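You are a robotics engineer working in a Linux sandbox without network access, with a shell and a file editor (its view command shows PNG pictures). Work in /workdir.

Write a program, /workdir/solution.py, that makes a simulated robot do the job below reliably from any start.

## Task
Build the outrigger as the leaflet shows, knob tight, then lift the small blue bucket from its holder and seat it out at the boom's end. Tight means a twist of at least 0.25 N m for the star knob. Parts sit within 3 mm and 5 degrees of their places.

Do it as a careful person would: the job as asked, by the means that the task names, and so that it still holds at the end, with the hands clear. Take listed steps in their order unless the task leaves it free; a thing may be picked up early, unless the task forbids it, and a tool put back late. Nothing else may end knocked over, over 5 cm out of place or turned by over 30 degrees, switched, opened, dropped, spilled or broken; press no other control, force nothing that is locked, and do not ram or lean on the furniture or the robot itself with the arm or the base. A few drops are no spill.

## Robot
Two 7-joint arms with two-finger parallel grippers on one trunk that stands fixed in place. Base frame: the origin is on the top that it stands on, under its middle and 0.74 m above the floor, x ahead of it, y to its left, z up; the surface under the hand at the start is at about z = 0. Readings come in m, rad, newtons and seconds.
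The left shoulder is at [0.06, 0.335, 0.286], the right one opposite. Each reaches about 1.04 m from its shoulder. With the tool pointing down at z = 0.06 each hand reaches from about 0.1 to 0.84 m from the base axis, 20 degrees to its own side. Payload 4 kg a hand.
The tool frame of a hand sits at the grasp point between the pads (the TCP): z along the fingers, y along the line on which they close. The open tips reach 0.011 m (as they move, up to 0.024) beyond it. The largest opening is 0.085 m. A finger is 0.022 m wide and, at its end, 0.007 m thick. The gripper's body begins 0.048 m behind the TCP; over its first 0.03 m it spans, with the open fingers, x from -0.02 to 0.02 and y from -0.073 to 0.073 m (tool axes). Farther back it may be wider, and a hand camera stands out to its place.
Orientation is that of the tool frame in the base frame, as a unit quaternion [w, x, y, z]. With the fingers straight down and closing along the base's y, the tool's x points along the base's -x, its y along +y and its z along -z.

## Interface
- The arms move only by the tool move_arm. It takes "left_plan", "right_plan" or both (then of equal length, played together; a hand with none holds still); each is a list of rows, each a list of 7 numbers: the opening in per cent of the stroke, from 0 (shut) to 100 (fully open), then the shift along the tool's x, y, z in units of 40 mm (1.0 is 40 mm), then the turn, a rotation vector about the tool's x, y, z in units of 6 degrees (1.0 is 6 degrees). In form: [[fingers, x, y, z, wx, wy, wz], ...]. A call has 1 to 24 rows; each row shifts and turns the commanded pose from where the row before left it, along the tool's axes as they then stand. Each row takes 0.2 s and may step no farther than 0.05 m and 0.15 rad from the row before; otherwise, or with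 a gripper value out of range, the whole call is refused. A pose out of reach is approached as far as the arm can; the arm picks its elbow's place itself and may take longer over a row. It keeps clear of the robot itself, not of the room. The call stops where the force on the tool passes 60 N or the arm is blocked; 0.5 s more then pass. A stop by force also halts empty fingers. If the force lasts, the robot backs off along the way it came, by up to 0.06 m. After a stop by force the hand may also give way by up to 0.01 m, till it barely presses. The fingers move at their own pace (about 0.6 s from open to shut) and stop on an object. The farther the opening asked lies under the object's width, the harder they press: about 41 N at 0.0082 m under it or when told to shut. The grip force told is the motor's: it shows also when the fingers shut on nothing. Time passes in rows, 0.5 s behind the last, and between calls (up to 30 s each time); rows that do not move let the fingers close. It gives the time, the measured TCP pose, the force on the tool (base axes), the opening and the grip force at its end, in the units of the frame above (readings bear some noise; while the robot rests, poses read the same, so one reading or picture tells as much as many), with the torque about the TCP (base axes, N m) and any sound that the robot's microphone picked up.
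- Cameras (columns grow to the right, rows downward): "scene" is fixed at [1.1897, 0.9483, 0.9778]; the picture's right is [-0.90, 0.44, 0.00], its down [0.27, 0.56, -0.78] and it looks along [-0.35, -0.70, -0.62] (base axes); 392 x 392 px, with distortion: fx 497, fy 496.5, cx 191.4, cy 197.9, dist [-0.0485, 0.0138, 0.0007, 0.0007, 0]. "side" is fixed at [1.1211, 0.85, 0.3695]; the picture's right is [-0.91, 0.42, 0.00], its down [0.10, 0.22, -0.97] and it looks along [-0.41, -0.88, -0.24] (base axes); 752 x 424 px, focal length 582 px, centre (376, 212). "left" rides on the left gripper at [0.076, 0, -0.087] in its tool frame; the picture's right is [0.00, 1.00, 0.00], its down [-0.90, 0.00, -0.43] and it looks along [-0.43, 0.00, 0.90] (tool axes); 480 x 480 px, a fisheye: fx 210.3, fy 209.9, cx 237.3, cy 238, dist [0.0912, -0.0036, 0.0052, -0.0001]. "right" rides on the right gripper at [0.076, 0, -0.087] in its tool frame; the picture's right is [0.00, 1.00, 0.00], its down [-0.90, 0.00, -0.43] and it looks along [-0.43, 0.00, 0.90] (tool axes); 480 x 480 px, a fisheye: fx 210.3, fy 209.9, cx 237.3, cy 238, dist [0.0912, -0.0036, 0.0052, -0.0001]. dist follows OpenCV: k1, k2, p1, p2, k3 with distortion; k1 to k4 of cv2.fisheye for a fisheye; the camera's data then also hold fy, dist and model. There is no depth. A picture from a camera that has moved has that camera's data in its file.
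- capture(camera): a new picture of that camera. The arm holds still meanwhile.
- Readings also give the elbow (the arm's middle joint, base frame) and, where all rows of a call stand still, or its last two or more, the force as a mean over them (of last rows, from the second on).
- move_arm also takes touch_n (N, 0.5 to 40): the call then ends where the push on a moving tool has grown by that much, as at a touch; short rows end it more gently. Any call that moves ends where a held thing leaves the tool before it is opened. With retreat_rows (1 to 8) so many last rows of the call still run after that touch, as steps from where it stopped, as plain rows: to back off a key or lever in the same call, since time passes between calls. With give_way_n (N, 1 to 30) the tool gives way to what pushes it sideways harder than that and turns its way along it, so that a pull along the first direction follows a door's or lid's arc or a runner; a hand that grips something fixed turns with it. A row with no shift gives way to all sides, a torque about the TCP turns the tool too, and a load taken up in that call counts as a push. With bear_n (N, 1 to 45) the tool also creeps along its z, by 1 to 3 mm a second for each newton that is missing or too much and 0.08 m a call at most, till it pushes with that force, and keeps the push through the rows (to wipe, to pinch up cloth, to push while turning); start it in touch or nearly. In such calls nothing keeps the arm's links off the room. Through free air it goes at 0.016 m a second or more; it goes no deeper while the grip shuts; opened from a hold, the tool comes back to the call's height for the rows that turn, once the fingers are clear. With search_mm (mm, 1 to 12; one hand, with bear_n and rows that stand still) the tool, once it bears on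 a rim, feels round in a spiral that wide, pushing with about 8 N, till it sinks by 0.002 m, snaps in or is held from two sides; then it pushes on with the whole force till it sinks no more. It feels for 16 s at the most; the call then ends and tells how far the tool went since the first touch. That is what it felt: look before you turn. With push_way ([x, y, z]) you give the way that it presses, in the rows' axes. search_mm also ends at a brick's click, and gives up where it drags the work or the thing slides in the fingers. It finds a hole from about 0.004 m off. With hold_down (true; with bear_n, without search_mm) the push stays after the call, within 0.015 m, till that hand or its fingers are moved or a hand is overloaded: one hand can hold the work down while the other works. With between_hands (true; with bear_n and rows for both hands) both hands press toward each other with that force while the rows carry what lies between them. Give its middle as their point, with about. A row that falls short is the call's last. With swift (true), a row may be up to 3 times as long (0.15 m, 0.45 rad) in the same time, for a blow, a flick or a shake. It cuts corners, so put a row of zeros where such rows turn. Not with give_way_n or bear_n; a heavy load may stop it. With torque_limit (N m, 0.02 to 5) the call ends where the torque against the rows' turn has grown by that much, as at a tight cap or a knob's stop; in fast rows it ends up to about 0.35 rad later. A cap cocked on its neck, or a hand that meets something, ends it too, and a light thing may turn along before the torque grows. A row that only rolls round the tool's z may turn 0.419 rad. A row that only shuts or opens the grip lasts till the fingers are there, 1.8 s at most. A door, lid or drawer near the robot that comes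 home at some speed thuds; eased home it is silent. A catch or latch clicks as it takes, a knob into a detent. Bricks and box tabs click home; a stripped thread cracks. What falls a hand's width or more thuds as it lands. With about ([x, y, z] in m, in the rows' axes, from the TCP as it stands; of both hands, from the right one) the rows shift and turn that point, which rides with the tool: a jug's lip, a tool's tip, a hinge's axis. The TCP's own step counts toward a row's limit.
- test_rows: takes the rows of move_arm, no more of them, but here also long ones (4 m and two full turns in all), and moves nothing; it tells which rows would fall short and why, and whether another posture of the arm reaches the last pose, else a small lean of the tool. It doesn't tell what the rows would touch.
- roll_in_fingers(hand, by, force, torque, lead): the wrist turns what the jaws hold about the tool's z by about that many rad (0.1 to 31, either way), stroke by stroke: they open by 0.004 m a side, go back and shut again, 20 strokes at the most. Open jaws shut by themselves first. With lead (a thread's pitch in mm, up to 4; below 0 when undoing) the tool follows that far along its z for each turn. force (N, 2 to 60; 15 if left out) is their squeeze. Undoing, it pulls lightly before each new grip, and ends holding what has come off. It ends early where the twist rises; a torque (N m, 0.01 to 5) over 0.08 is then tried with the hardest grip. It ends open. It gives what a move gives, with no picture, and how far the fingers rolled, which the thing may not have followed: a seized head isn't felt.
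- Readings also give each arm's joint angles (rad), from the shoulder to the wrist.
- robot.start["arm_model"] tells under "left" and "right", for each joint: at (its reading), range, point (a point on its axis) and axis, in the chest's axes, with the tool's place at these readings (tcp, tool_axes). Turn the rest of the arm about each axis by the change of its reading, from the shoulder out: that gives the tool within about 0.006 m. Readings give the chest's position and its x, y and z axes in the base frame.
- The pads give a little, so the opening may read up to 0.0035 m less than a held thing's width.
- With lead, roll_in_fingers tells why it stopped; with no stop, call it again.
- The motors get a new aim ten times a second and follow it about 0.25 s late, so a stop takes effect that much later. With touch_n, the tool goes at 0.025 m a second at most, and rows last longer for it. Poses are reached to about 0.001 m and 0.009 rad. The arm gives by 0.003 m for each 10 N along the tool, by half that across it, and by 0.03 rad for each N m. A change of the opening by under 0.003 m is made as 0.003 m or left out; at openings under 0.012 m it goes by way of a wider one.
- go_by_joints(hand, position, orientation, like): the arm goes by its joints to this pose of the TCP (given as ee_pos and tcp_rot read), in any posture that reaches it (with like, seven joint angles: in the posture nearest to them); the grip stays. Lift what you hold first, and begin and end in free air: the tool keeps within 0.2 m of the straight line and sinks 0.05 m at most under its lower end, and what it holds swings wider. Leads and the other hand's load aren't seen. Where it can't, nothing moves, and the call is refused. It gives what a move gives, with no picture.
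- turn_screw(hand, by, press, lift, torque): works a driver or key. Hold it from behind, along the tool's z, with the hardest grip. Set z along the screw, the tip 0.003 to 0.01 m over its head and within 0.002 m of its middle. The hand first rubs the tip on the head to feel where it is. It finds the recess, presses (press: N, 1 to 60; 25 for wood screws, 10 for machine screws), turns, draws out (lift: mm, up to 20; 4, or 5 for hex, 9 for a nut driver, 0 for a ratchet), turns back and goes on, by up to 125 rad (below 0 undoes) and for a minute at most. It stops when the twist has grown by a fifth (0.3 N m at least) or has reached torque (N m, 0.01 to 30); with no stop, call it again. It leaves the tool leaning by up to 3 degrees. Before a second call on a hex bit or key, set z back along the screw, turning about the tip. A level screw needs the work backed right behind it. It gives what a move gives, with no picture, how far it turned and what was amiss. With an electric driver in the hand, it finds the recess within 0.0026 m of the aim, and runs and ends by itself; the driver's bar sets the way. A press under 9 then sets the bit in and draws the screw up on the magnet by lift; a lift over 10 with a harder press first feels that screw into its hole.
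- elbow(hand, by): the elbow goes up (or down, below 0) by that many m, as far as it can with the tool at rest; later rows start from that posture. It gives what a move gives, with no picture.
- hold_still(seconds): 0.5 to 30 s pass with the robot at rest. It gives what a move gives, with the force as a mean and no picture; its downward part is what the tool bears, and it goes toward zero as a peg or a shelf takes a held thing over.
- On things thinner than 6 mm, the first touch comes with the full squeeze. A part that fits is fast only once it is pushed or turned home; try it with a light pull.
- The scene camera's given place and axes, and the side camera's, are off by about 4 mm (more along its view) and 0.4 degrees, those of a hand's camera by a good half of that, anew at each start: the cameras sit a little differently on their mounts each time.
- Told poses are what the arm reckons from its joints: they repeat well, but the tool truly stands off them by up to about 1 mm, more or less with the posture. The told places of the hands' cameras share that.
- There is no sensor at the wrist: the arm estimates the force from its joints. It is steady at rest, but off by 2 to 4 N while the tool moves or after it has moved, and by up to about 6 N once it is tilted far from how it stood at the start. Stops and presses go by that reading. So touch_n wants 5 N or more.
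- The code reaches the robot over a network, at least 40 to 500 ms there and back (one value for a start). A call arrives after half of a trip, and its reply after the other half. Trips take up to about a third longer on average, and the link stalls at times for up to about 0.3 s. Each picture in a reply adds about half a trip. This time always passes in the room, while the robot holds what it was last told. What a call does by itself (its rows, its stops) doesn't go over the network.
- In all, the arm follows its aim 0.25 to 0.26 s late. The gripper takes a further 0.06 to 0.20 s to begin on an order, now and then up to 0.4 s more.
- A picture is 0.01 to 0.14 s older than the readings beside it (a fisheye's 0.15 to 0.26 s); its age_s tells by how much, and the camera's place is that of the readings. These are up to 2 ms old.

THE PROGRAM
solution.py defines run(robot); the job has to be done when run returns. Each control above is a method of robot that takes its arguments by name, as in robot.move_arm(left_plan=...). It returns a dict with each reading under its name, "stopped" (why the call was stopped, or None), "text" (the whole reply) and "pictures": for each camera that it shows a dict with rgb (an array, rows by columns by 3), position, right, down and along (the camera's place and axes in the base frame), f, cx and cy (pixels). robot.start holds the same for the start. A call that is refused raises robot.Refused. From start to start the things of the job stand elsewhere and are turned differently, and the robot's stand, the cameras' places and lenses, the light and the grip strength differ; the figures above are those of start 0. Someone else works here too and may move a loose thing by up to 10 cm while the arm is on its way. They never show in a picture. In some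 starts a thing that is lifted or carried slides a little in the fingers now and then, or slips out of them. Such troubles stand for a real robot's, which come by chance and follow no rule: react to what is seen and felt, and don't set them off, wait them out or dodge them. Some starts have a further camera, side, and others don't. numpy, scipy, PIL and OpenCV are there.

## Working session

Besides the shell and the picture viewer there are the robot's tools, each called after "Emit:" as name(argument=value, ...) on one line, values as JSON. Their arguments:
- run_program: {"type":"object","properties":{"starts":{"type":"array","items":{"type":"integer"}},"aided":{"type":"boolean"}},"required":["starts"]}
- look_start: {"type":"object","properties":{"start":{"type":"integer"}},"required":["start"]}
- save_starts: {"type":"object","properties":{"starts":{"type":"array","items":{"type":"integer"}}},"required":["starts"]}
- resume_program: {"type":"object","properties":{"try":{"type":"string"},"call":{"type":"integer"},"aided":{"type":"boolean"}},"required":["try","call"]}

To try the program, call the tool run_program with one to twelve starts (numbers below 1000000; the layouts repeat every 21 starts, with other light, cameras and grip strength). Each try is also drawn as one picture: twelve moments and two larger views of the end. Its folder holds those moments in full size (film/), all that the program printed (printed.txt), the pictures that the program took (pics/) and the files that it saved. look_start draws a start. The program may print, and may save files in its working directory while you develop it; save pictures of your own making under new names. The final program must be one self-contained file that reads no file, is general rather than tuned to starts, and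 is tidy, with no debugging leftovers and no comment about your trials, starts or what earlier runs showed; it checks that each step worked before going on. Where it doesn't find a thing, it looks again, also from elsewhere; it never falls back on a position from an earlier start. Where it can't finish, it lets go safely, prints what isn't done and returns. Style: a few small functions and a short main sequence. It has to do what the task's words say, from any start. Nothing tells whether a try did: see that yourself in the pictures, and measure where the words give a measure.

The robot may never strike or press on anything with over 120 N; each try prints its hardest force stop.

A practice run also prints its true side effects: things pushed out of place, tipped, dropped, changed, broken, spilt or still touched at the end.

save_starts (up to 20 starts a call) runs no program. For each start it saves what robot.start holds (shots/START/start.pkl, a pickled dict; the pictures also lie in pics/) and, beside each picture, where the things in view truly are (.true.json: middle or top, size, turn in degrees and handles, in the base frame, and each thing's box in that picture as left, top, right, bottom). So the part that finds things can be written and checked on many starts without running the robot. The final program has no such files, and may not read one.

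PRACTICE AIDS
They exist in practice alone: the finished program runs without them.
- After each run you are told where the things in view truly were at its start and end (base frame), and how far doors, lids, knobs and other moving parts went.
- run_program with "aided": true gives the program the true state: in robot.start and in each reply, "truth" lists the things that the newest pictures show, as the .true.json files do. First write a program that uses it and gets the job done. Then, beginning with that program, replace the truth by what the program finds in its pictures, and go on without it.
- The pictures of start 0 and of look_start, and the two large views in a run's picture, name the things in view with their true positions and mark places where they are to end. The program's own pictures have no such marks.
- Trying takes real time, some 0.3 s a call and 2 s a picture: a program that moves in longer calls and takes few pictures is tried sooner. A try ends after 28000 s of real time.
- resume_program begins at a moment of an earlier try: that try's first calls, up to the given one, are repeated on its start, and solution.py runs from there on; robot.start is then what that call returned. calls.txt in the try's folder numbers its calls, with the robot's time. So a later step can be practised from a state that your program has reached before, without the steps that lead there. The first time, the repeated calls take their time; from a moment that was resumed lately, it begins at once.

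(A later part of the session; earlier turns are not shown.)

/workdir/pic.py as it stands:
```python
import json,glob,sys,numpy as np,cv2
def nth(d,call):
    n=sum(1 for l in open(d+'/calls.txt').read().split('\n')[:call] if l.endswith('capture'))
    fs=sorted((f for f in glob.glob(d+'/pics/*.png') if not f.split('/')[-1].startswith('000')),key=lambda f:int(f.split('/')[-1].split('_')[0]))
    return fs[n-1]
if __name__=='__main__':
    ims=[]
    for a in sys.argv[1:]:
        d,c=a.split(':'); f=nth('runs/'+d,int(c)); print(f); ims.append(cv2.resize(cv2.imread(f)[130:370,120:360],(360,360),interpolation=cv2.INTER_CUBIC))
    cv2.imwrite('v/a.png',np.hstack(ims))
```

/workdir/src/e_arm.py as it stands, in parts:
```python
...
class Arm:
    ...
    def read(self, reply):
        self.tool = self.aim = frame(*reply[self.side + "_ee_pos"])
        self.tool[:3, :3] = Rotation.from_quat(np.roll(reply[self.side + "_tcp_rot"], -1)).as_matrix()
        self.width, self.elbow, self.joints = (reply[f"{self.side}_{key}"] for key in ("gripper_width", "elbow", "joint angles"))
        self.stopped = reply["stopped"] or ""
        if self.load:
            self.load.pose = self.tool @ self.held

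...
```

```bash
cd /workdir && f=runs/040_start4005/log.txt; tail -3 $f | cut -c1-520; sed -n 419,470p $f | grep -v "^  #" | cut -c1-200 | head -14; echo; f=runs/040_start4006/log.txt; grep -n -B14 -A22 "lies askew" $f | cut -c1-250 | head -60
```

```text
fit_part TROUBLE no riser was found
  #533 t1952 move_arm {'left_plan': 10} p[ 544.3 -157.2  199.8] F[ 1.1 -1.2  0.6] w50.7  ['stops so far: 1']
END calls 533 t 1952 wall 1877
refit[89] riser share 0.29 moved [ 0.8 -1.6  0.  -0.   0.  -0.3] at [ 0.8 -1.6 12.  -0.   0.  -0.3] ERR [-357.9   56.2    8.7]
refit[90] cross share 0.65 moved [-2.3 -1.3  0.  -0.   0.  -0.5] at [506.9  40.2   1.4   0.    0.    7.9] ERR [ 0.  -0.8  0. ]
fallen[91] riser 3 views share 0.99 [358. -57.  19.] tilt 90 slopes [ -0. -90.] T TRUE tilt 90 err [ 0. -0.  0.]
fallen[92] riser 3 views share 0.99 [358. -57.  19.] tilt 90 slopes [ -0. -90.] T TRUE tilt 90 err [ 0. -0.  0.]
fallen[93] riser 3 views share 0.99 [358. -57.  19.] tilt 90 slopes [ -0. -90.] T TRUE tilt 90 err [ 0. -0.  0.]
refit[94] sleeve share 0.45 moved [-0.  -0.3  2.5  0.5 -0.   0. ] at [351.1 -17.5   9.2 -65.3  71.7  65.4] ERR [-100.1   48.3   -0.1]
fallen[95] sleeve 3 views share 0.50 [353.   9.   9.] tilt 90 slopes [90. -0.] T TRUE tilt 90 err [-101.   46.   -0.]
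fallen[96] sleeve 3 views share 0.31 [348.  -4.   9.] tilt 90 slopes [ 0. 90.] T TRUE tilt 90 err [-106.   33.   -0.]
fallen[97] sleeve 3 views share 0.49 [353.   9.   9.] tilt 90 slopes [ -0. -90.] T TRUE tilt 90 err [-101.   46.   -0.]
fallen[98] sleeve 3 views share 0.31 [349.  -1.   9.] tilt 90 slopes [90.  0.] T TRUE tilt 90 err [-105.   36.   -0.]
fallen[99] riser 3 views share 1.00 [358. -58.  19.] tilt 90 slopes [ -0. -90.] T TRUE tilt 90 err [ 0. -0. -0.]
fallen[100] riser 3 views share 0.98 [358. -58.  19.] tilt 90 slopes [ -0. -90.] T TRUE tilt 90 err [-0. -0. -0.]
fallen[101] sleeve 3 views share 0.42 [352.   9.   9.] tilt 90 slopes [-90.   0.] T TRUE tilt 90 err [-102.   46.   -0.]
fallen[102] sleeve 3 views share 0.36 [349.  11.   9.] tilt 90 slopes [90. -0.] T TRUE tilt 90 err [-105.   48.   -0.]

336-  #324 t957 move_arm {'left_plan': 8, 'touch_n': 8} p[315.8  11.7 132. ] F[-1.8  0.3  4.4] w15.5  
337-  #325 t959 move_arm {'left_plan': 4} p[316.   12.2 132. ] F[-1.1  1.4  2.3] w33.5  
338-  #326 t961 move_arm {'left_plan': 7} p[316.1  11.9 156.4] F[-1.   1.7  0.8] w33.5  
339-  #327 t963 move_arm {'left_plan': 8} p[315.3  12.5 186.9] F[-0.2  2.2 -0.3] w33.5  
340-refit[65] sleeve share 1.00 moved [ 0.5  0.4 -0.   0.   0.   0.1] at [ 204.5   73.5   70.     0.    -0.  -160.9] ERR [ 0.1  0.2 -0.1]
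341-fit_part === sleeve DONE [ 204.5   73.5   70.     0.    -0.  -160.9] [23.3s]
342-plan_step bucket right cost 0.3 pick [ -0.65   0.54   0.15 -53.61  -0.     8.5 ] place [ 54.1    0.38   0.2  -99.08   0.     8.5 ] [0.0s]
343-  #329 t966 move_arm {'left_plan': 11} p[313.7  74.6 339.5] F[-0.6  1.2 -1.2] w33.5  
344-  #330 t970 move_arm {'right_plan': 16} p[ 638.7 -309.6  194.9] F[-0.2 -1.8  0.7] w42.5  
345-refit[66] bucket share 0.94 moved [-0.4  0.8  0.  -0.  -0.   0.1] at [-263.7   -1.6   14.1   -0.     0.    -9.2] ERR [ 0.  0. -0.]
346-  #332 t972 move_arm {'right_plan': 7} p[ 638.6 -310.8  169.6] F[0.5 0.2 1.6] w42.5  
347-  #333 t974 move_arm {'right_plan': 7, 'touch_n': 10} p[ 638.4 -310.4  145.6] F[ 0.  -1.9  2.7] w42.5  
348-  #334 t976 move_arm {'right_plan': 4} p[ 638.8 -310.4  146. ] F[-0.6 -1.2  3. ] w8.7  
349-  #335 t979 move_arm {'right_plan': 10} p[ 638.8 -309.5  204.9] F[-0.2 -1.  -0.7] w9.6  
350:fit_part TROUBLE the bucket lies askew in the fingers
351-  #337 t982 move_arm {'right_plan': 10} p[ 639.  -311.3  220.7] F[-0.9 -0.7 -0.3] w0.0 q[ 0.4  0.7  0.8  1.3 -0.7  1.3 -0.5] stopped in row 6 (right hand): the held thing left the tool 
352-  #338 t987 move_arm {'right_plan': 12, 'touch_n': 8} p[ 638.9 -311.7  126.1] F[ 0.1 -0.6  1. ] w0.0  
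353-  #339 t989 move_arm {'right_plan': 4} p[ 638.6 -312.   126.3] F[-0.3 -2.2  1.9] w42.8  
354-  #340 t991 move_arm {'right_plan': 7} p[ 638.8 -310.8  151.1] F[-0.3 -3.  -0.3] w42.8  
355-  #341 t993 move_arm {'right_plan': 8} p[ 639.2 -311.2  181.6] F[-0.6 -1.6  0.4] w42.8  
356-  #342 t995 move_arm {'right_plan': 7} p[ 638.9 -311.3  199.5] F[-0.1 -1.7  1.4] w42.8  
357-  #343 t999 move_arm {'left_plan': 16} p[407.2 423.4 339.8] F[0.1 0.8 0.8] w33.5  
358-  #344 t1002 move_arm {'right_plan': 14} p[ 507.5 -105.4  372. ] F[ 1.  -1.7  0.9] w42.8  
359-  #345 t1006 move_arm {'right_plan': 13} p[325.7   8.3 370.7] F[ 0.5 -2.5  1.6] w42.8  
360-refit[67] bucket share 0.00 moved [0. 0. 0. 0. 0. 0.] at [203.7  -0.5  70.   -0.   -0.  179.9] ERR [471.   17.4  38.9]
361-  #347 t1010 move_arm {'right_plan': 17} p[ 656.  -195.3  319. ] F[ 0.7 -0.5  0.1] w42.8  
362-  #349 t1013 move_arm {'right_plan': 12} p[497.5 -22.1 319.6] F[ 2.6 -2.6  0.9] w42.8  
363-  #351 t1016 move_arm {'right_plan': 12} p[320.6  99.7 320.3] F[ 2.9 -1.5  1.2] w42.8  
364-  #353 t1022 move_arm {'left_plan': 17} p[ 67.6 807.1 364.6] F[0.6 1.  1.1] w33.5  
365-  #354 t1026 move_arm {'left_plan': 16} p[-330.6  719.2  379.9] F[-2.3  3.   0.7] w33.5  
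366-  #355 t1029 move_arm {'right_plan': 11} p[159.  189.2 319.5] F[ 1.9 -1.3 -0.2] w42.8  
367-  #357 t1033 move_arm {'right_plan': 14} p[ 448.  -124.9  331. ] F[ 0.7 -1.   1.1] w42.8  
368-  #358 t1036 move_arm {'right_plan': 13} p[ 409.  -423.   340.7] F[-0.8  0.   1.7] w42.8  
369-  #359 t1040 move_arm {'left_plan': 18} p[219.2 807.  359.3] F[-0.3  1.6 -0.8] w33.5  
370-  #360 t1044 move_arm {'left_plan': 17} p[509.7 341.7 337.9] F[-0.7  1.3  0.5] w33.5  
371-  #361 t1048 move_arm {'left_plan': 17} p[271.3 -13.5 320.9] F[0.1 3.1 1.1] w33.5  
372-fallen[68] bucket 3 views share 0.23 [-284.  -70.   75.] tilt 62 slopes [-11. -60.] T TRUE tilt 41 err [18.  2. -4.]
```

```bash
cd /workdir && grep "^survey" runs/040_start4005/log.txt | tail -1 | cut -c150-600; f=runs/040_start4006/log.txt; sed -n 372,400p $f | grep -v "^  #" | cut -c1-200; python3 - <<'EOF'
import cv2,numpy as np
from pic import nth
d='runs/040_start4006'
ims=[cv2.resize(cv2.imread(nth(d,c)),(640,640),interpolation=cv2.INTER_CUBIC) for c in (331,336,348)]
cv2.imwrite('v/a.jpg',np.hstack(ims))
EOF
```

```text
older [-223, -26, 1, 3]; strip [380, -178, 1, 1]; cross [507, 40, 1, 8]; knob [45, -113, 1, 30]; boom [66, -223, 1, 1]; sleeve [106, -104, 1, 0] [223.5s]
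fallen[68] bucket 3 views share 0.23 [-284.  -70.   75.] tilt 62 slopes [-11. -60.] T TRUE tilt 41 err [18.  2. -4.]
fallen[69] bucket 3 views share 0.12 [-279.  -44.   25.] tilt 0 slopes [0. 0.] up TRUE tilt 41 err [ 26.  10. -31.]
survey 11 views; plate [512.36 -80.68  -0.09   0.    -0.   135.01]; plate* [0, 0, 0, 0]; riser* [0, 0, 12, 0]; boom* [69, 0, 44, 0]; holder [-264, -2, 0, -9]; cross* [204, 0, 56, 180]; knob* [-46, 0, 
fit_part TROUBLE no bucket was found
refit[70] bucket share 0.00 moved [-0. -0. -0.  0. -0.  0.] at [203.7  -0.5  70.   -0.   -0.  179.9] ERR [471.   17.4  38.9]
```

View /workdir/v/a.jpg

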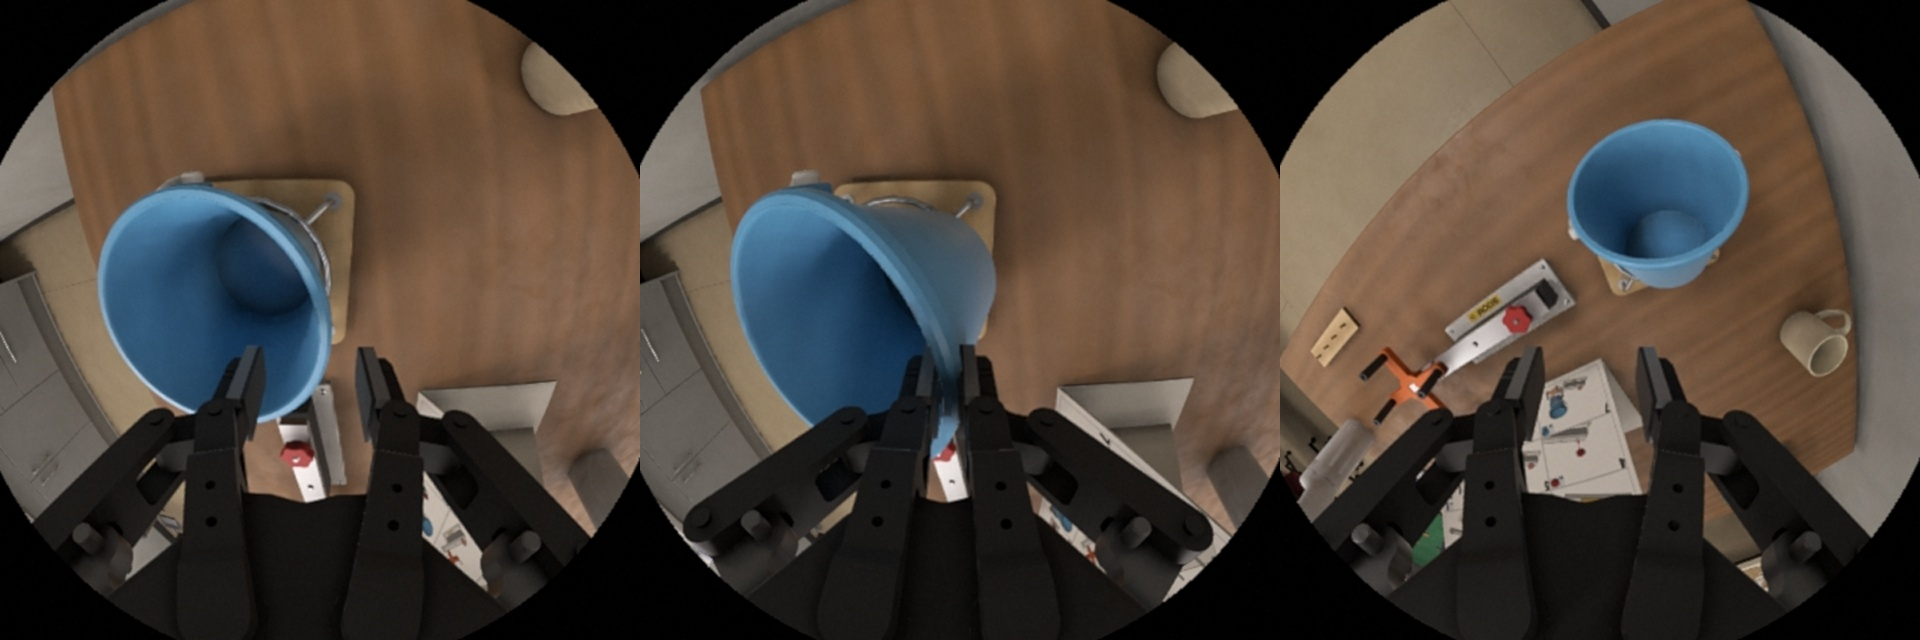

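```bash
cd /workdir && python3 - <<'EOF'
import glob,re
for f in sorted(glob.glob('runs/0[234]*/log.txt')):
    if int(f[5:8])<29: continue
    L=open(f).read().split('\n')
    for i,l in enumerate(L):
        if l.startswith('plan_step bucket'):
            seg=L[i:i+22]; ws=[(re.search(r' w([\d.]+)',s).group(1),re.search(r'p\[([^\]]*)\]',s).group(1).split()[2]) for s in seg if 'move_arm' in s and float(re.search(r' w([\d.]+)',s).group(1))<14]
            hs=[re.search(r'moved (\[[^\]]*\])',s).group(1) for s in seg if s.startswith('hold')]
            print(f[5:-8],l.split()[2],ws[:2],ws[2:][-1:],re.sub(' +',' ',' '.join(hs)),[s[-30:] for s in seg if 'TROUBLE' in s])
EOF
```

```text
029_start10 right [('9.2', '147.4'), ('9.2', '207.')] [('8.9', '201.5')] [ 3. -0.6 -3.3 -1.2 -1.2 -1.3] [ 9.7 -11.2 3.3 -5. -3.9 -0.3] []
029_start13 right [('11.2', '147.2'), ('11.2', '206.6')] [('11.2', '204.9')] [-3.3 -4.1 -3.7 -1.7 -0.3 0.1] [-0.8 -1.3 -0.4 -0.5 0.1 0.5] []
029_start16 right [('8.8', '146.4'), ('8.8', '205.6')] [('8.8', '202.7')] [ 0.6 2.7 -3.4 0.6 -1. -1.2] [-0.2 0.7 0.4 0.2 -0.1 -0.2] []
029_start18 right [('8.8', '146.2'), ('8.8', '205.6')] [('8.8', '202.6')] [-0.4 3.1 -3. 1.2 -0.7 -1.2] [ 0. -0.1 -0.1 -0.2 -0.2 -0.1] []
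032_start233 right [('8.8', '146.3')] []  ['art TROUBLE dropped on purpose']
032_start233 left [('8.8', '131.7'), ('9.2', '151.3')] [] [ 0.4 3.4 -1.9 0.8 -1. -0.1] ['art TROUBLE dropped on purpose']
032_start238 right [('8.7', '146.')] []  ['art TROUBLE dropped on purpose']
032_start246 left [('8.8', '146.4')] []  ['art TROUBLE dropped on purpose']
033_start1008 right [('8.9', '145.7'), ('8.9', '205.5')] [('8.9', '201.4')] [-0.2 3.6 -1.1 1.2 -0.1 -0.1] [-0.2 -0.4 -0.4 -0.4 -0. -0. ] []
033_start1010 right [('8.8', '145.7'), ('8.8', '204.9')] [('8.8', '202.2')] [ 1.4 2.7 -2.8 0.6 -0.8 -0.3] [-0.5 0.6 0.2 0.1 0.1 -0.2] []
033_start1012 right [('8.7', '145.5'), ('8.7', '205.')] [('8.7', '201.8')] [ 1.3 2.6 -2.2 0.5 -0.8 -0.3] [-0.2 0.3 0.2 -0.1 -0. -0.2] []
033_start1013 left [('9.5', '147.1'), ('9.5', '206.8')] [('9.5', '205.3')] [-1.7 -1. -0.6 -0.9 1.3 0.7] [ 0.4 0.2 0.2 -0. 0.1 0.4] []
033_start1017 right [('8.8', '144.9'), ('8.8', '204.9')] [('8.8', '201.4')] [ 2.2 2.6 -2. 0.5 -0.9 0.1] [-0.3 0.7 0.2 0.1 0.1 -0.1] []
033_start1018 right [('9.1', '147.3'), ('9.1', '207.1')] [('9.1', '204.5')] [ 4.5 0.7 -4. -0.7 -1.9 -1.4] [ 1.3 -0. 0.6 -0.4 -0.4 -0.4] []
033_start1020 right [('9.9', '146.5'), ('9.9', '206.3')] [('9.9', '202.7')] [ 0.3 2.5 -3.8 0.6 -0.9 -1.4] [-0.5 0.6 0.1 0. 0.1 -0.2] []
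033_start1026 right [('8.8', '145.6'), ('8.8', '205.3')] [('8.8', '202.')] [ 0.2 3.3 -2.6 1.2 -0.4 -0.3] [-0.2 -0. -0. -0.2 0. -0. ] []
033_start1027 right [('8.8', '145.6'), ('8.8', '204.8')] [('8.3', '195.7')] [-0.1 2.9 -2.9 0.6 -0.7 -1.3] [ 2.6 0.8 7.2 -0.2 -1. 0.2] []
038_start1011 right [('8.7', '145.2'), ('9.1', '204.8')] [('9.1', '216.1')] [ -2.1 6.9 -20.5 3.5 0.9 0.3] [-0. -0.7 0.5 -0.4 -0.1 -0. ] []
038_start1014 right [('8.7', '145.9'), ('8.7', '204.9')] [('8.7', '202.1')] [-0.8 3.6 -2.4 1.4 -0.5 -1.2] [ 0.3 -0.3 -0.2 -0.3 -0.3 -0.2] []
038_start1015 right [('9.3', '146.'), ('9.3', '205.5')] [('9.9', '192.5')] [-1.5 3.9 -2.4 1.6 -0.2 -1.4] [ 1.5 7.8 6.7 2.3 -0.8 0.5] []
038_start1025 right [('8.8', '146.5'), ('8.8', '205.6')] [('8.8', '202.4')] [-0.5 2.4 -3.2 1. -0.4 -0.9] [-0.5 1. -0.1 0.2 0.1 -0.1] []
038_start1026 right [('8.8', '145.6'), ('8.8', '205.3')] [('8.8', '202.')] [-0.3 3.4 -2.6 1.5 -0.4 -0.9] [ 0. -0. -0.1 -0.2 -0.1 -0.1] []
038_start1028 right [('8.8', '146.'), ('8.8', '205.5')] [('8.8', '199.7')] [-0.3 2.8 -3.9 0.8 -0.7 -1.5] [ 1.4 0.9 3.6 -0.1 -0.4 0.4] []
038_start2023 right [('8.8', '145.4'), ('8.8', '204.4')] [('8.8', '201.1')] [-1.7 4. -2.2 1.5 -0. -1.1] [ 0.5 -0.2 0.2 -0.3 -0.3 -0.1] []
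038_start2031 left [('10.0', '145.9'), ('10.0', '205.4')] [('10.0', '204.')] [-1.3 2.7 -3.5 0.6 0.2 -0.5] [ 0.3 0.1 -0.1 -0.1 -0.1 0.1] []
038_start2036 right [('8.9', '146.'), ('8.9', '204.7')] [('8.9', '198.8')] [-0.1 3.2 -2.7 0.8 -0.9 -0.1] [ 1.9 0.8 3. 0. -0.6 0.4] []
038_start2057 right [('8.8', '145.4'), ('8.8', '205.6')] [('8.8', '201.6')] [-0.3 3.4 -1.9 1.2 -0.3 -0.5] [-0.2 -0. -0.1 -0.1 -0. -0.1] []
038_start2061 right [('8.7', '145.8'), ('8.7', '205.4')] [('8.7', '201.9')] [-0.9 3.5 -2.6 1.3 -0.3 -1. ] [ 0.2 -0.2 -0.2 -0.3 -0.3 -0.2] []
040_start1021 right [('8.8', '146.7'), ('8.8', '205.5')] [('8.8', '203.9')] [-1.3 2.2 -3.5 0.3 0.9 0.5] [ 0.4 0.1 0.1 -0.1 -0.1 0.1] []
040_start4000 right [('8.7', '145.5'), ('8.7', '205.7')] [('8.7', '202.1')] [ 1.2 2.7 -2.6 0.9 0.3 0.7] [ 0.1 -0.4 0.3 -0.2 0.1 0.1] []
040_start4001 right [('8.9', '145.3'), ('8.9', '204.6')] [('0.0', '290.2')] [ 0.7 3.1 -1.6 0.8 -0.3 0.1] ['E the held thing left the tool']
040_start4001 right [('8.9', '145.3'), ('8.9', '204.6')] [('8.9', '200.5')] [-1.7 4.5 -1.7 1.7 -0. -1.1] [ 0.1 -0.2 0.3 -0.3 -0.2 -0.1] []
040_start4002 right [('8.8', '145.4'), ('8.8', '205.9')] [('8.8', '202.5')] [ 0.1 2.3 -2.1 0.4 -0.5 -0.8] [-0.2 0.7 0.4 0.1 -0. -0.2] []
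040_start4003 right [('9.6', '145.9'), ('9.6', '205.7')] [('8.9', '202.5')] [-1.5 3. -3. 0.6 0. -1.1] [ 6.1 -0.8 0.8 -0.5 -2. 1.1] []
040_start4004 right [('8.9', '145.6'), ('8.9', '205.5')] [('8.9', '203.3')] [ 1. 2.6 -2.8 0.6 -0.2 0.3] [-0.3 0.3 0.2 -0.1 0. -0.1] []
040_start4006 right [('8.7', '146.'), ('9.6', '204.9')] [('0.0', '126.1')]  ['cket lies askew in the fingers']
040_start4007 right [('8.8', '145.9'), ('8.8', '205.7')] [('8.8', '202.7')] [ 0.3 3.3 -2.9 0.9 0.1 0.7] [-0.2 -0. -0.2 -0.2 0. 0. ] []
040_start4008 right [('8.8', '145.4'), ('8.8', '204.4')] [('8.8', '201.4')] [ 0.9 4.6 -2.1 1.4 -0.2 0.7] [-0.1 0.1 -0.3 -0.1 -0. 0. ] []
040_start4010 right [('8.8', '146.'), ('8.8', '205.6')] [('8.8', '202.3')] [ 1.5 2.6 -1.9 0.5 -0.4 0.3] [-0.6 -0. -0.1 -0.2 0.3 0. ] []
```

```bash
cd /workdir && wc -l src/*.py && cat src/h_job.py | sed -n 1,420p
```

```text
   81 src/a_geom.py
  174 src/b_shapes.py
  134 src/c_view.py
  210 src/d_find.py
  133 src/e_arm.py
  243 src/f_plan.py
  182 src/g_bench.py
  338 src/h_job.py
 1495 total
# ---------------------------------------------------------------- handling parts

# Each part in the leaflet's order: what it goes on, its seat there, and how far above that it enters.
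Step = collections.namedtuple("Step", "name base seat entry")
STEPS = [Step("riser", "plate", frame(z=0.012), 0.067), Step("boom", "plate", frame(0.07, 0, 0.044), 0.035),
         Step("knob", "plate", frame(-0.045, 0, 0.0633), 0.016), Step("cross", "boom", frame(0.135, 0, 0.012), 0.013),
         *[Step("sleeve", "cross", frame(*pin), 0.034) for pin in PINS], Step("bucket", "cross", frame(z=0.014), 0.058)]
# How a part may have slid in the fingers, the least first, each with the share of its outline that is good enough.
SLIDES = [([frame()], 0.7)] + [([frame(x, 0, z, pitch=pitch) for x in (-0.006, 0, 0.006) for z in (0, 0.006, 0.012)
                                 for pitch in range(-most, most + 1, 5)], 0.5) for most in (10, 35)]


def still_held(arm):
    return abs(arm.width + 0.001 - arm.span) < 0.004


def measure_hold(bench, arm):
    """Sees how the load lies in the fingers; gives the picture with the load masked.

    One picture tells little about depth, so a slide to the side has to fit clearly better than a sag."""
    if not still_held(arm):
        raise Trouble(f"the {arm.load.name} is not in the fingers")
    view, small = bench.look_past(arm, arm.load), arm.load.name in ("sleeve", "knob")
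    spread = (0.002, 0.0002, 0.003, 0.003, 0.02, 0.003) if small else (0.002, 0.0005, 0.002, 0.03, 0.04, 0.01)
    pads = arm.tool @ frame(pitch=np.degrees(np.arctan2(-arm.tool[2, 0], -arm.tool[2, 2])))
    local, spins = inv(pads) @ arm.tool @ arm.held, turns(36)[:6] if arm.load.name == "knob" else turns(1)
    outline = max((Moved(arm.load.shape, local @ spin) for spin in spins), key=lambda outline: fit([view], outline, pads, spread)[1])
    sagged, share = fit([view], outline, pads, (0.0001, *spread[1:]))
    for slides, enough in SLIDES:
        slid, other_share = best_fit([view], outline, [pads @ slide for slide in slides], spread)
        if max(share, other_share) > enough:
            arm.load.pose = (slid if other_share > share + 0.07 else sagged) @ local
            arm.held = inv(arm.tool) @ arm.load.pose
            return view.behind(arm.load.hulls())
    raise Trouble(f"the {arm.load.name} lies askew in the fingers")


def hover(bench, arm, grasp, pose):
    """Brings a hand over a pose, opened for a grasp there."""
    arm.span = grasp.span
    arm.opening = arm.wide = 100 * grasp.wide / STROKE
    bench.travel(arm, arm.above(backed(pose, 0.05), 0))


def reach_down(arm, pose):
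    """Lowers the open fingers round a part."""
    arm.slide(backed(pose, 0.025))
    arm.slide(pose, touch_n=10)
    if apart(arm.tool, pose) > 0.003:
        raise Trouble("the fingers met something on their way down")


def pick_up(bench, plan):
    """Looks at a part from close by, grips it and lifts it."""
    arm, thing = plan.arm, plan.thing
    hover(bench, arm, plan.grasp, plan.pick)
    before = thing.pose
    if thing.refit([bench.look_past(arm, thing)]) < 0.45 or apart(before, thing.pose) > 0.012:
        raise Trouble(f"the {thing.name} is not where it was")
    reach_down(arm, thing.pose @ inv(before) @ plan.pick)
    arm.grip(0)
    arm.load, arm.held, arm.origin = thing, plan.held, arm.tool
    if not still_held(arm):
        raise Trouble(f"the fingers missed the {thing.name}")
    lift, shift = lift_for(thing), bench.way_out(arm)
    if shift.any():
        arm.slide(raised(arm.aim, 0.006))
        arm.slide(frame(*shift) @ arm.aim, touch_n=10)
    arm.slide(raised(arm.aim, lift))


def hand_over(bench, give, take):
    """Holds a part up and has the other hand take it."""
    giver, taker = give.arm, take.arm
    bench.travel(giver, give.place)
    if not still_held(giver):
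        raise Trouble(f"the {give.thing.name} is not in the fingers")
    hover(bench, taker, take.grasp, backed(take.pick @ frame(z=-0.11), -0.05))
    taker.slide(take.pick @ frame(z=-0.03))
    taker.slide(take.pick, touch_n=8)
    if apart(taker.tool, take.pick) < 0.004:
        taker.grip(0)
    leaver = giver if still_held(taker) else taker
    if leaver is giver:
        taker.load, taker.held, taker.origin = give.thing, inv(taker.tool) @ giver.tool @ giver.held, take.place
    leaver.load = None
    leaver.grip(leaver.wide)
    leaver.slide(leaver.aim @ frame(z=-0.11))
    if leaver is taker:
        raise Trouble(f"the {taker.side} hand could not take the {give.thing.name}")


def height_over(arm, seat):
    return (arm.tool @ arm.held)[2, 3] - seat[2, 3]


def lower_onto(arm, seat, entry, home):
    """Lowers the load to within home of its seat, feeling round for the hole at need; tells whether it can be let go."""
    arm.slide(raised(seat, entry + 0.006) @ inv(arm.held), touch_n=12)
    for searches in range(3, -1, -1):
        if height_over(arm, seat) > 0.001:
            arm.slide(raised(arm.aim, -height_over(arm, seat) - 0.001), touch_n=8)
        if height_over(arm, seat) < home or not still_held(arm):
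            return True
        if searches:
            arm.play([arm.aim], bear_n=8, search_mm=4, push_way=(-arm.tool[2, :3]).tolist())
    return False


def let_go(arm):
    """Opens the fingers and draws them up and clear."""
    arm.load = None
    arm.grip(arm.wide)
    arm.slide(backed(arm.aim, 0.025))
    arm.slide(arm.above(arm.aim, 0.03))


def settle(bench, boom):
    """Presses the boom down between its studs, on which it may have wedged, and sideways against both to square it."""
    middle = Thing("boom", boom.pose @ frame(-0.07, 0, 0.0045))
    plan = plan_move(bench.arms, middle, [(middle.pose, 0)], 0.02, bench.obstacles(boom))
    if plan:
        hover(bench, plan.arm, plan.grasp, plan.pick)
        reach_down(plan.arm, plan.pick)
        plan.arm.grip(0)
        plan.arm.slide(raised(plan.arm.aim, -0.0045), touch_n=10)
        plan.arm.slide(frame(*0.002 * boom.pose[:3, 1]) @ plan.arm.aim)
        let_go(plan.arm)
    return plan and plan.arm


def sits_on(views, thing, seat):
    """Whether pictures show a part on its seat; the part's pose is set to what they show."""
    thing.pose = seat
    return thing.refit(views, guesses=GUESSES["knob"] if thing.name == "knob" else turns(1)) > 0.6 and apart(thing.pose, seat) < 0.004


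def put_down(bench, plan, entry, base=None):
    """Takes the load to the planned place, which goes with its base or is on the table, and lets it go there.

    A sleeve that is on its pin slides home by itself; to press or pull on it would lever the cross off."""
    arm, thing, planned = plan.arm, plan.arm.load, plan.place @ plan.held
    home = 0.02 if not base else entry - 0.008 if thing.name == "sleeve" else 0.003
    bench.travel(arm, arm.above(planned @ inv(arm.held), entry + 0.025))
    for _ in range(3):
        view, seat, seen = measure_hold(bench, arm), planned, copy.copy(base)
        if base and seen.refit([view], (0.001, 0.001, *FLAT[2:5], 0.005)) > 0.45:
            seat = seen.pose @ inv(base.pose) @ planned
        if lower_onto(arm, seat, entry, home):
            let_go(arm)
            thing.pose = seat
            return
        arm.slide(raised(arm.aim, entry + 0.02 - height_over(arm, seat)))
    raise Trouble(f"the {thing.name} did not go onto its seat")


def carry(bench, plan, entry, base=None):
    """Takes a part to the planned place and sees it resting there."""
    thing, last = plan.thing, plan.then or plan
    plan.arm.shunned += [plan.pick, plan.place]
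    pick_up(bench, plan)
    measure_hold(bench, plan.arm)
    if plan.then:
        hand_over(bench, plan, plan.then)
    put_down(bench, last, entry, base)
    nearest = base and thing.name == "boom" and settle(bench, thing) or last.arm
    if thing.tumbled:
        bench.things.remove(thing)
        bench.things += bench.inspect(thing)
    elif not sits_on([nearest.look()], thing, thing.pose):
        raise Trouble(f"the {thing.name} is not on its seat")
    plan.arm.shunned.clear()


def set_aside(bench, thing, goal, crowded=()):
    """Puts a part on a free spot of the table, near a goal and far from crowded parts, and upright if that can be done."""
    reserved = footprints(bench, itertools.takewhile(lambda step: step.name != thing.name, STEPS))
    reserved += [Thing(part.name, part.pose, Shape(part.shape.solids + (0, 0, 0, 0, 0, 0.07, 0.07))) for part in crowded]
    spots, obstacles = bench.free_spots(thing, goal, reserved), bench.obstacles(thing)
    if not spots:
        return False
    plan = plan_move(bench.arms, thing, spots, 0.01, obstacles)
    if not plan and thing.tumbled:
        plan = plan_handover(bench.arms, thing, spots, obstacles)
    if not plan and thing.pose[2, 2] < 0.7:
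        plan = plan_move(bench.arms, thing, [(spot @ thing.attitude(), cost) for spot, cost in spots], 0.01, obstacles)
    if plan:
        carry(bench, plan, 0.01)
    return bool(plan)


def rake_in(bench, bar):
    """Draws a bar that lies across the arms' reach nearer, with two open finger tips behind it; tells whether it could."""
    arm, across = min(bench.arms, key=lambda arm: length(arm.shoulder - bar.middle())), unit(np.cross(UP, bar.pose[:3, 0]))
    inward, others = across * np.sign(across @ (arm.shoulder - bar.middle())), bench.obstacles(bar)
    pulls = list(itertools.takewhile(lambda pull: others.distances(apply(bar.pose, surface(bar.shape)[0]) + pull * inward).min() > 0.01,
                                     (0.02, 0.03, 0.04, 0.05, 0.06)))
    behind = frame(*bar.middle()[:2], 0.002, heading(-inward))
    rakes = [grasp_at(behind @ frame(0.03 + lean / 2400, y), STROKE, lean, margin=0) for y in (0, -0.025, 0.025) for lean in (15, 25, 35)]
    poses = np.array([rake.pose for rake in rakes])
    _, pose = best_pose(arm, poses, strains(arm, poses, 0.02), rakes[0], bench.obstacles())
    if pose is None or not pulls:
        return False
    hover(bench, arm, rakes[0], pose)
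    reach_down(arm, pose)
    arm.slide(frame(*(pulls[-1] + 0.005) * inward) @ pose, touch_n=12)
    arm.slide(raised(frame(*-0.004 * inward) @ arm.aim, 0.05))
    bench.survey()
    return True


# ---------------------------------------------------------------- the job

def seat_of(bench, step):
    """Where a part belongs, by its base as that was seen or as it is to stand."""
    bases = bench.named(step.base, seated=True)
    return (bases[0].pose if bases else seat_of(bench, next(other for other in STEPS if other.name == step.base))) @ step.seat


def footprints(bench, steps):
    """The parts of these steps on their seats, drawn out down to the table."""
    def drawn_out(step):
        solids = SHAPES[step.name].solids + (0, 0, -0.1, 0, 0, 0.1, 0)
        return Thing(step.name, seat_of(bench, step), Shape(solids))
    return [drawn_out(step) for step in steps]


def plan_step(bench, step):
    """The best plan to bring one of the loose parts of a step to its seat, or None."""
    seat, count = seat_of(bench, step), SYMMETRY[step.name]
    seats = [(seat @ turn, 0) for turn in turns(count)]
    if step.name == "bucket":
        seat[:3, :3] = bench.plate.pose[:3, :3]
        seats = [(seat @ turn, 3 * (k > 0)) for k, turn in enumerate(turns(8))]
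    plans = [plan_move(bench.arms, thing, seats, step.entry, bench.obstacles(thing))
             for thing in bench.named(step.name, False) if not thing.tumbled]
    return min(filter(None, plans), key=lambda plan: plan.cost, default=None)


def near(things, others, gap):
    """Those of the things that come within a gap of the others."""
    return [thing for thing in things if Obstacles(others).distances(np.vstack(thing.hulls())).min() < gap]


def fit_part(bench, step):
    """Clears a part's seat, then brings the part there, by way of the table if no one grasp will do well."""
    regrasp = step.name != "bucket"
    for _ in range(8):
        parts, seat = bench.named(step.name, seated=False), seat_of(bench, step)
        if not parts:
            raise Trouble(f"no {step.name} was found")
        loose = [thing for name in WIDTHS if name not in (step.name, "bucket") for thing in bench.named(name, seated=False)]
        if any(set_aside(bench, thing, thing.pose) for thing in near(loose, footprints(bench, [step]), 0.02)):
            continue
        plan = plan_step(bench, step)
        if plan and plan.cost > 3.5 and regrasp and set_aside(bench, plan.thing, seat):
            regrasp = False
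        elif plan:
            carry(bench, plan, step.entry, bench.named(step.base)[0])
            plan.thing.seated = True
            return plan.thing
        elif not (any(set_aside(bench, part, seat) for part in parts) or step.name in ("riser", "boom") and rake_in(bench, parts[0])
                  or any(set_aside(bench, thing, thing.pose, parts) for thing in near(loose, parts, 0.08))):
            break
    raise Trouble(f"there is no way to bring the {step.name} to its seat")


def twist_up(arm, by, torque):
    """Rolls the knob on in the fingers; tells whether its twist rose to the torque."""
    arm.read(arm.robot.roll_in_fingers(hand=arm.side, by=by, force=15, torque=torque, lead=1.25))
    return "rose to the torque" in arm.stopped and arm.width > 0.03


def tighten(bench, knob):
    """Turns the knob down its stud till it bears, then gives it a last, harder turn."""
    grasp = grasp_at(frame(z=0.003), WIDTHS["knob"])
    poses = [knob.pose @ turn @ grasp.pose for turn in turns(24)]
    for arm, pose in sorted(itertools.product(bench.arms, poses), key=lambda option: option[0].strain(option[1]))[:3]:
        with contextlib.suppress(Trouble):
            hover(bench, arm, grasp, pose)
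            reach_down(arm, pose)
            tight = any(twist_up(arm, by, 0.3) and (twist_up(arm, 1, 0.5) or twist_up(arm, 1, 0.35)) for by in (15, 15, 15, 8))
            arm.slide(raised(arm.aim, 0.06))
            if tight:
                knob.pose = raised(knob.pose, -0.0073)
                return
        free_hands(bench)
    raise Trouble("the knob did not come tight")


def free_hands(bench):
    """Sets a part that is still held back where it came from, and raises the open hands."""
    for arm in bench.arms:
        if arm.load and still_held(arm):
            with contextlib.suppress(Trouble):
                bench.travel(arm, arm.above(arm.origin, 0.06))
                arm.slide(raised(arm.origin, 0.02), touch_n=8)
            with contextlib.suppress(Trouble):
                arm.slide(raised(arm.aim, -apply(arm.tool @ arm.held, arm.load.shape.skin)[:, 2].min() - 0.005), touch_n=8)
        with contextlib.suppress(Trouble):
            if arm.opening == 0:
                let_go(arm)
            if arm.tool[2, 3] < 0.2:
                arm.slide(arm.above(arm.aim, 0.2 - arm.tool[2, 3]))


def do_step(bench, step):
    """Fits a part; after a mishap it frees the hands, looks at the seat and over the table, and tries again."""
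    for attempts in range(9, -1, -1):
        try:
            return fit_part(bench, step)
        except (Trouble, bench.robot.Refused) as trouble:
            if not attempts:
                raise
            print(f"Looking again: {trouble}.")
        free_hands(bench)
        part = Thing(step.name, seat_of(bench, step))
        part.seated = sits_on(bench.look_at(part), part, part.pose)
        bench.things += [part] * int(part.seated)
        bench.survey()
        if part.seated:
            return part


def run(robot):
    bench, to_do = Bench(robot), list(STEPS)
    try:
        bench.find_plate()
        bench.survey()
        while to_do:
            part = do_step(bench, to_do[0])
            if part.name == "knob":
                tighten(bench, part)
            to_do.pop(0)
        print("The outrigger is built, the knob is tight and the bucket is seated.")
    except (Trouble, robot.Refused) as trouble:
        print(f"Stopped: {trouble}. Not done: {', '.join(step.name for step in to_do)}.")
    free_hands(bench)
```

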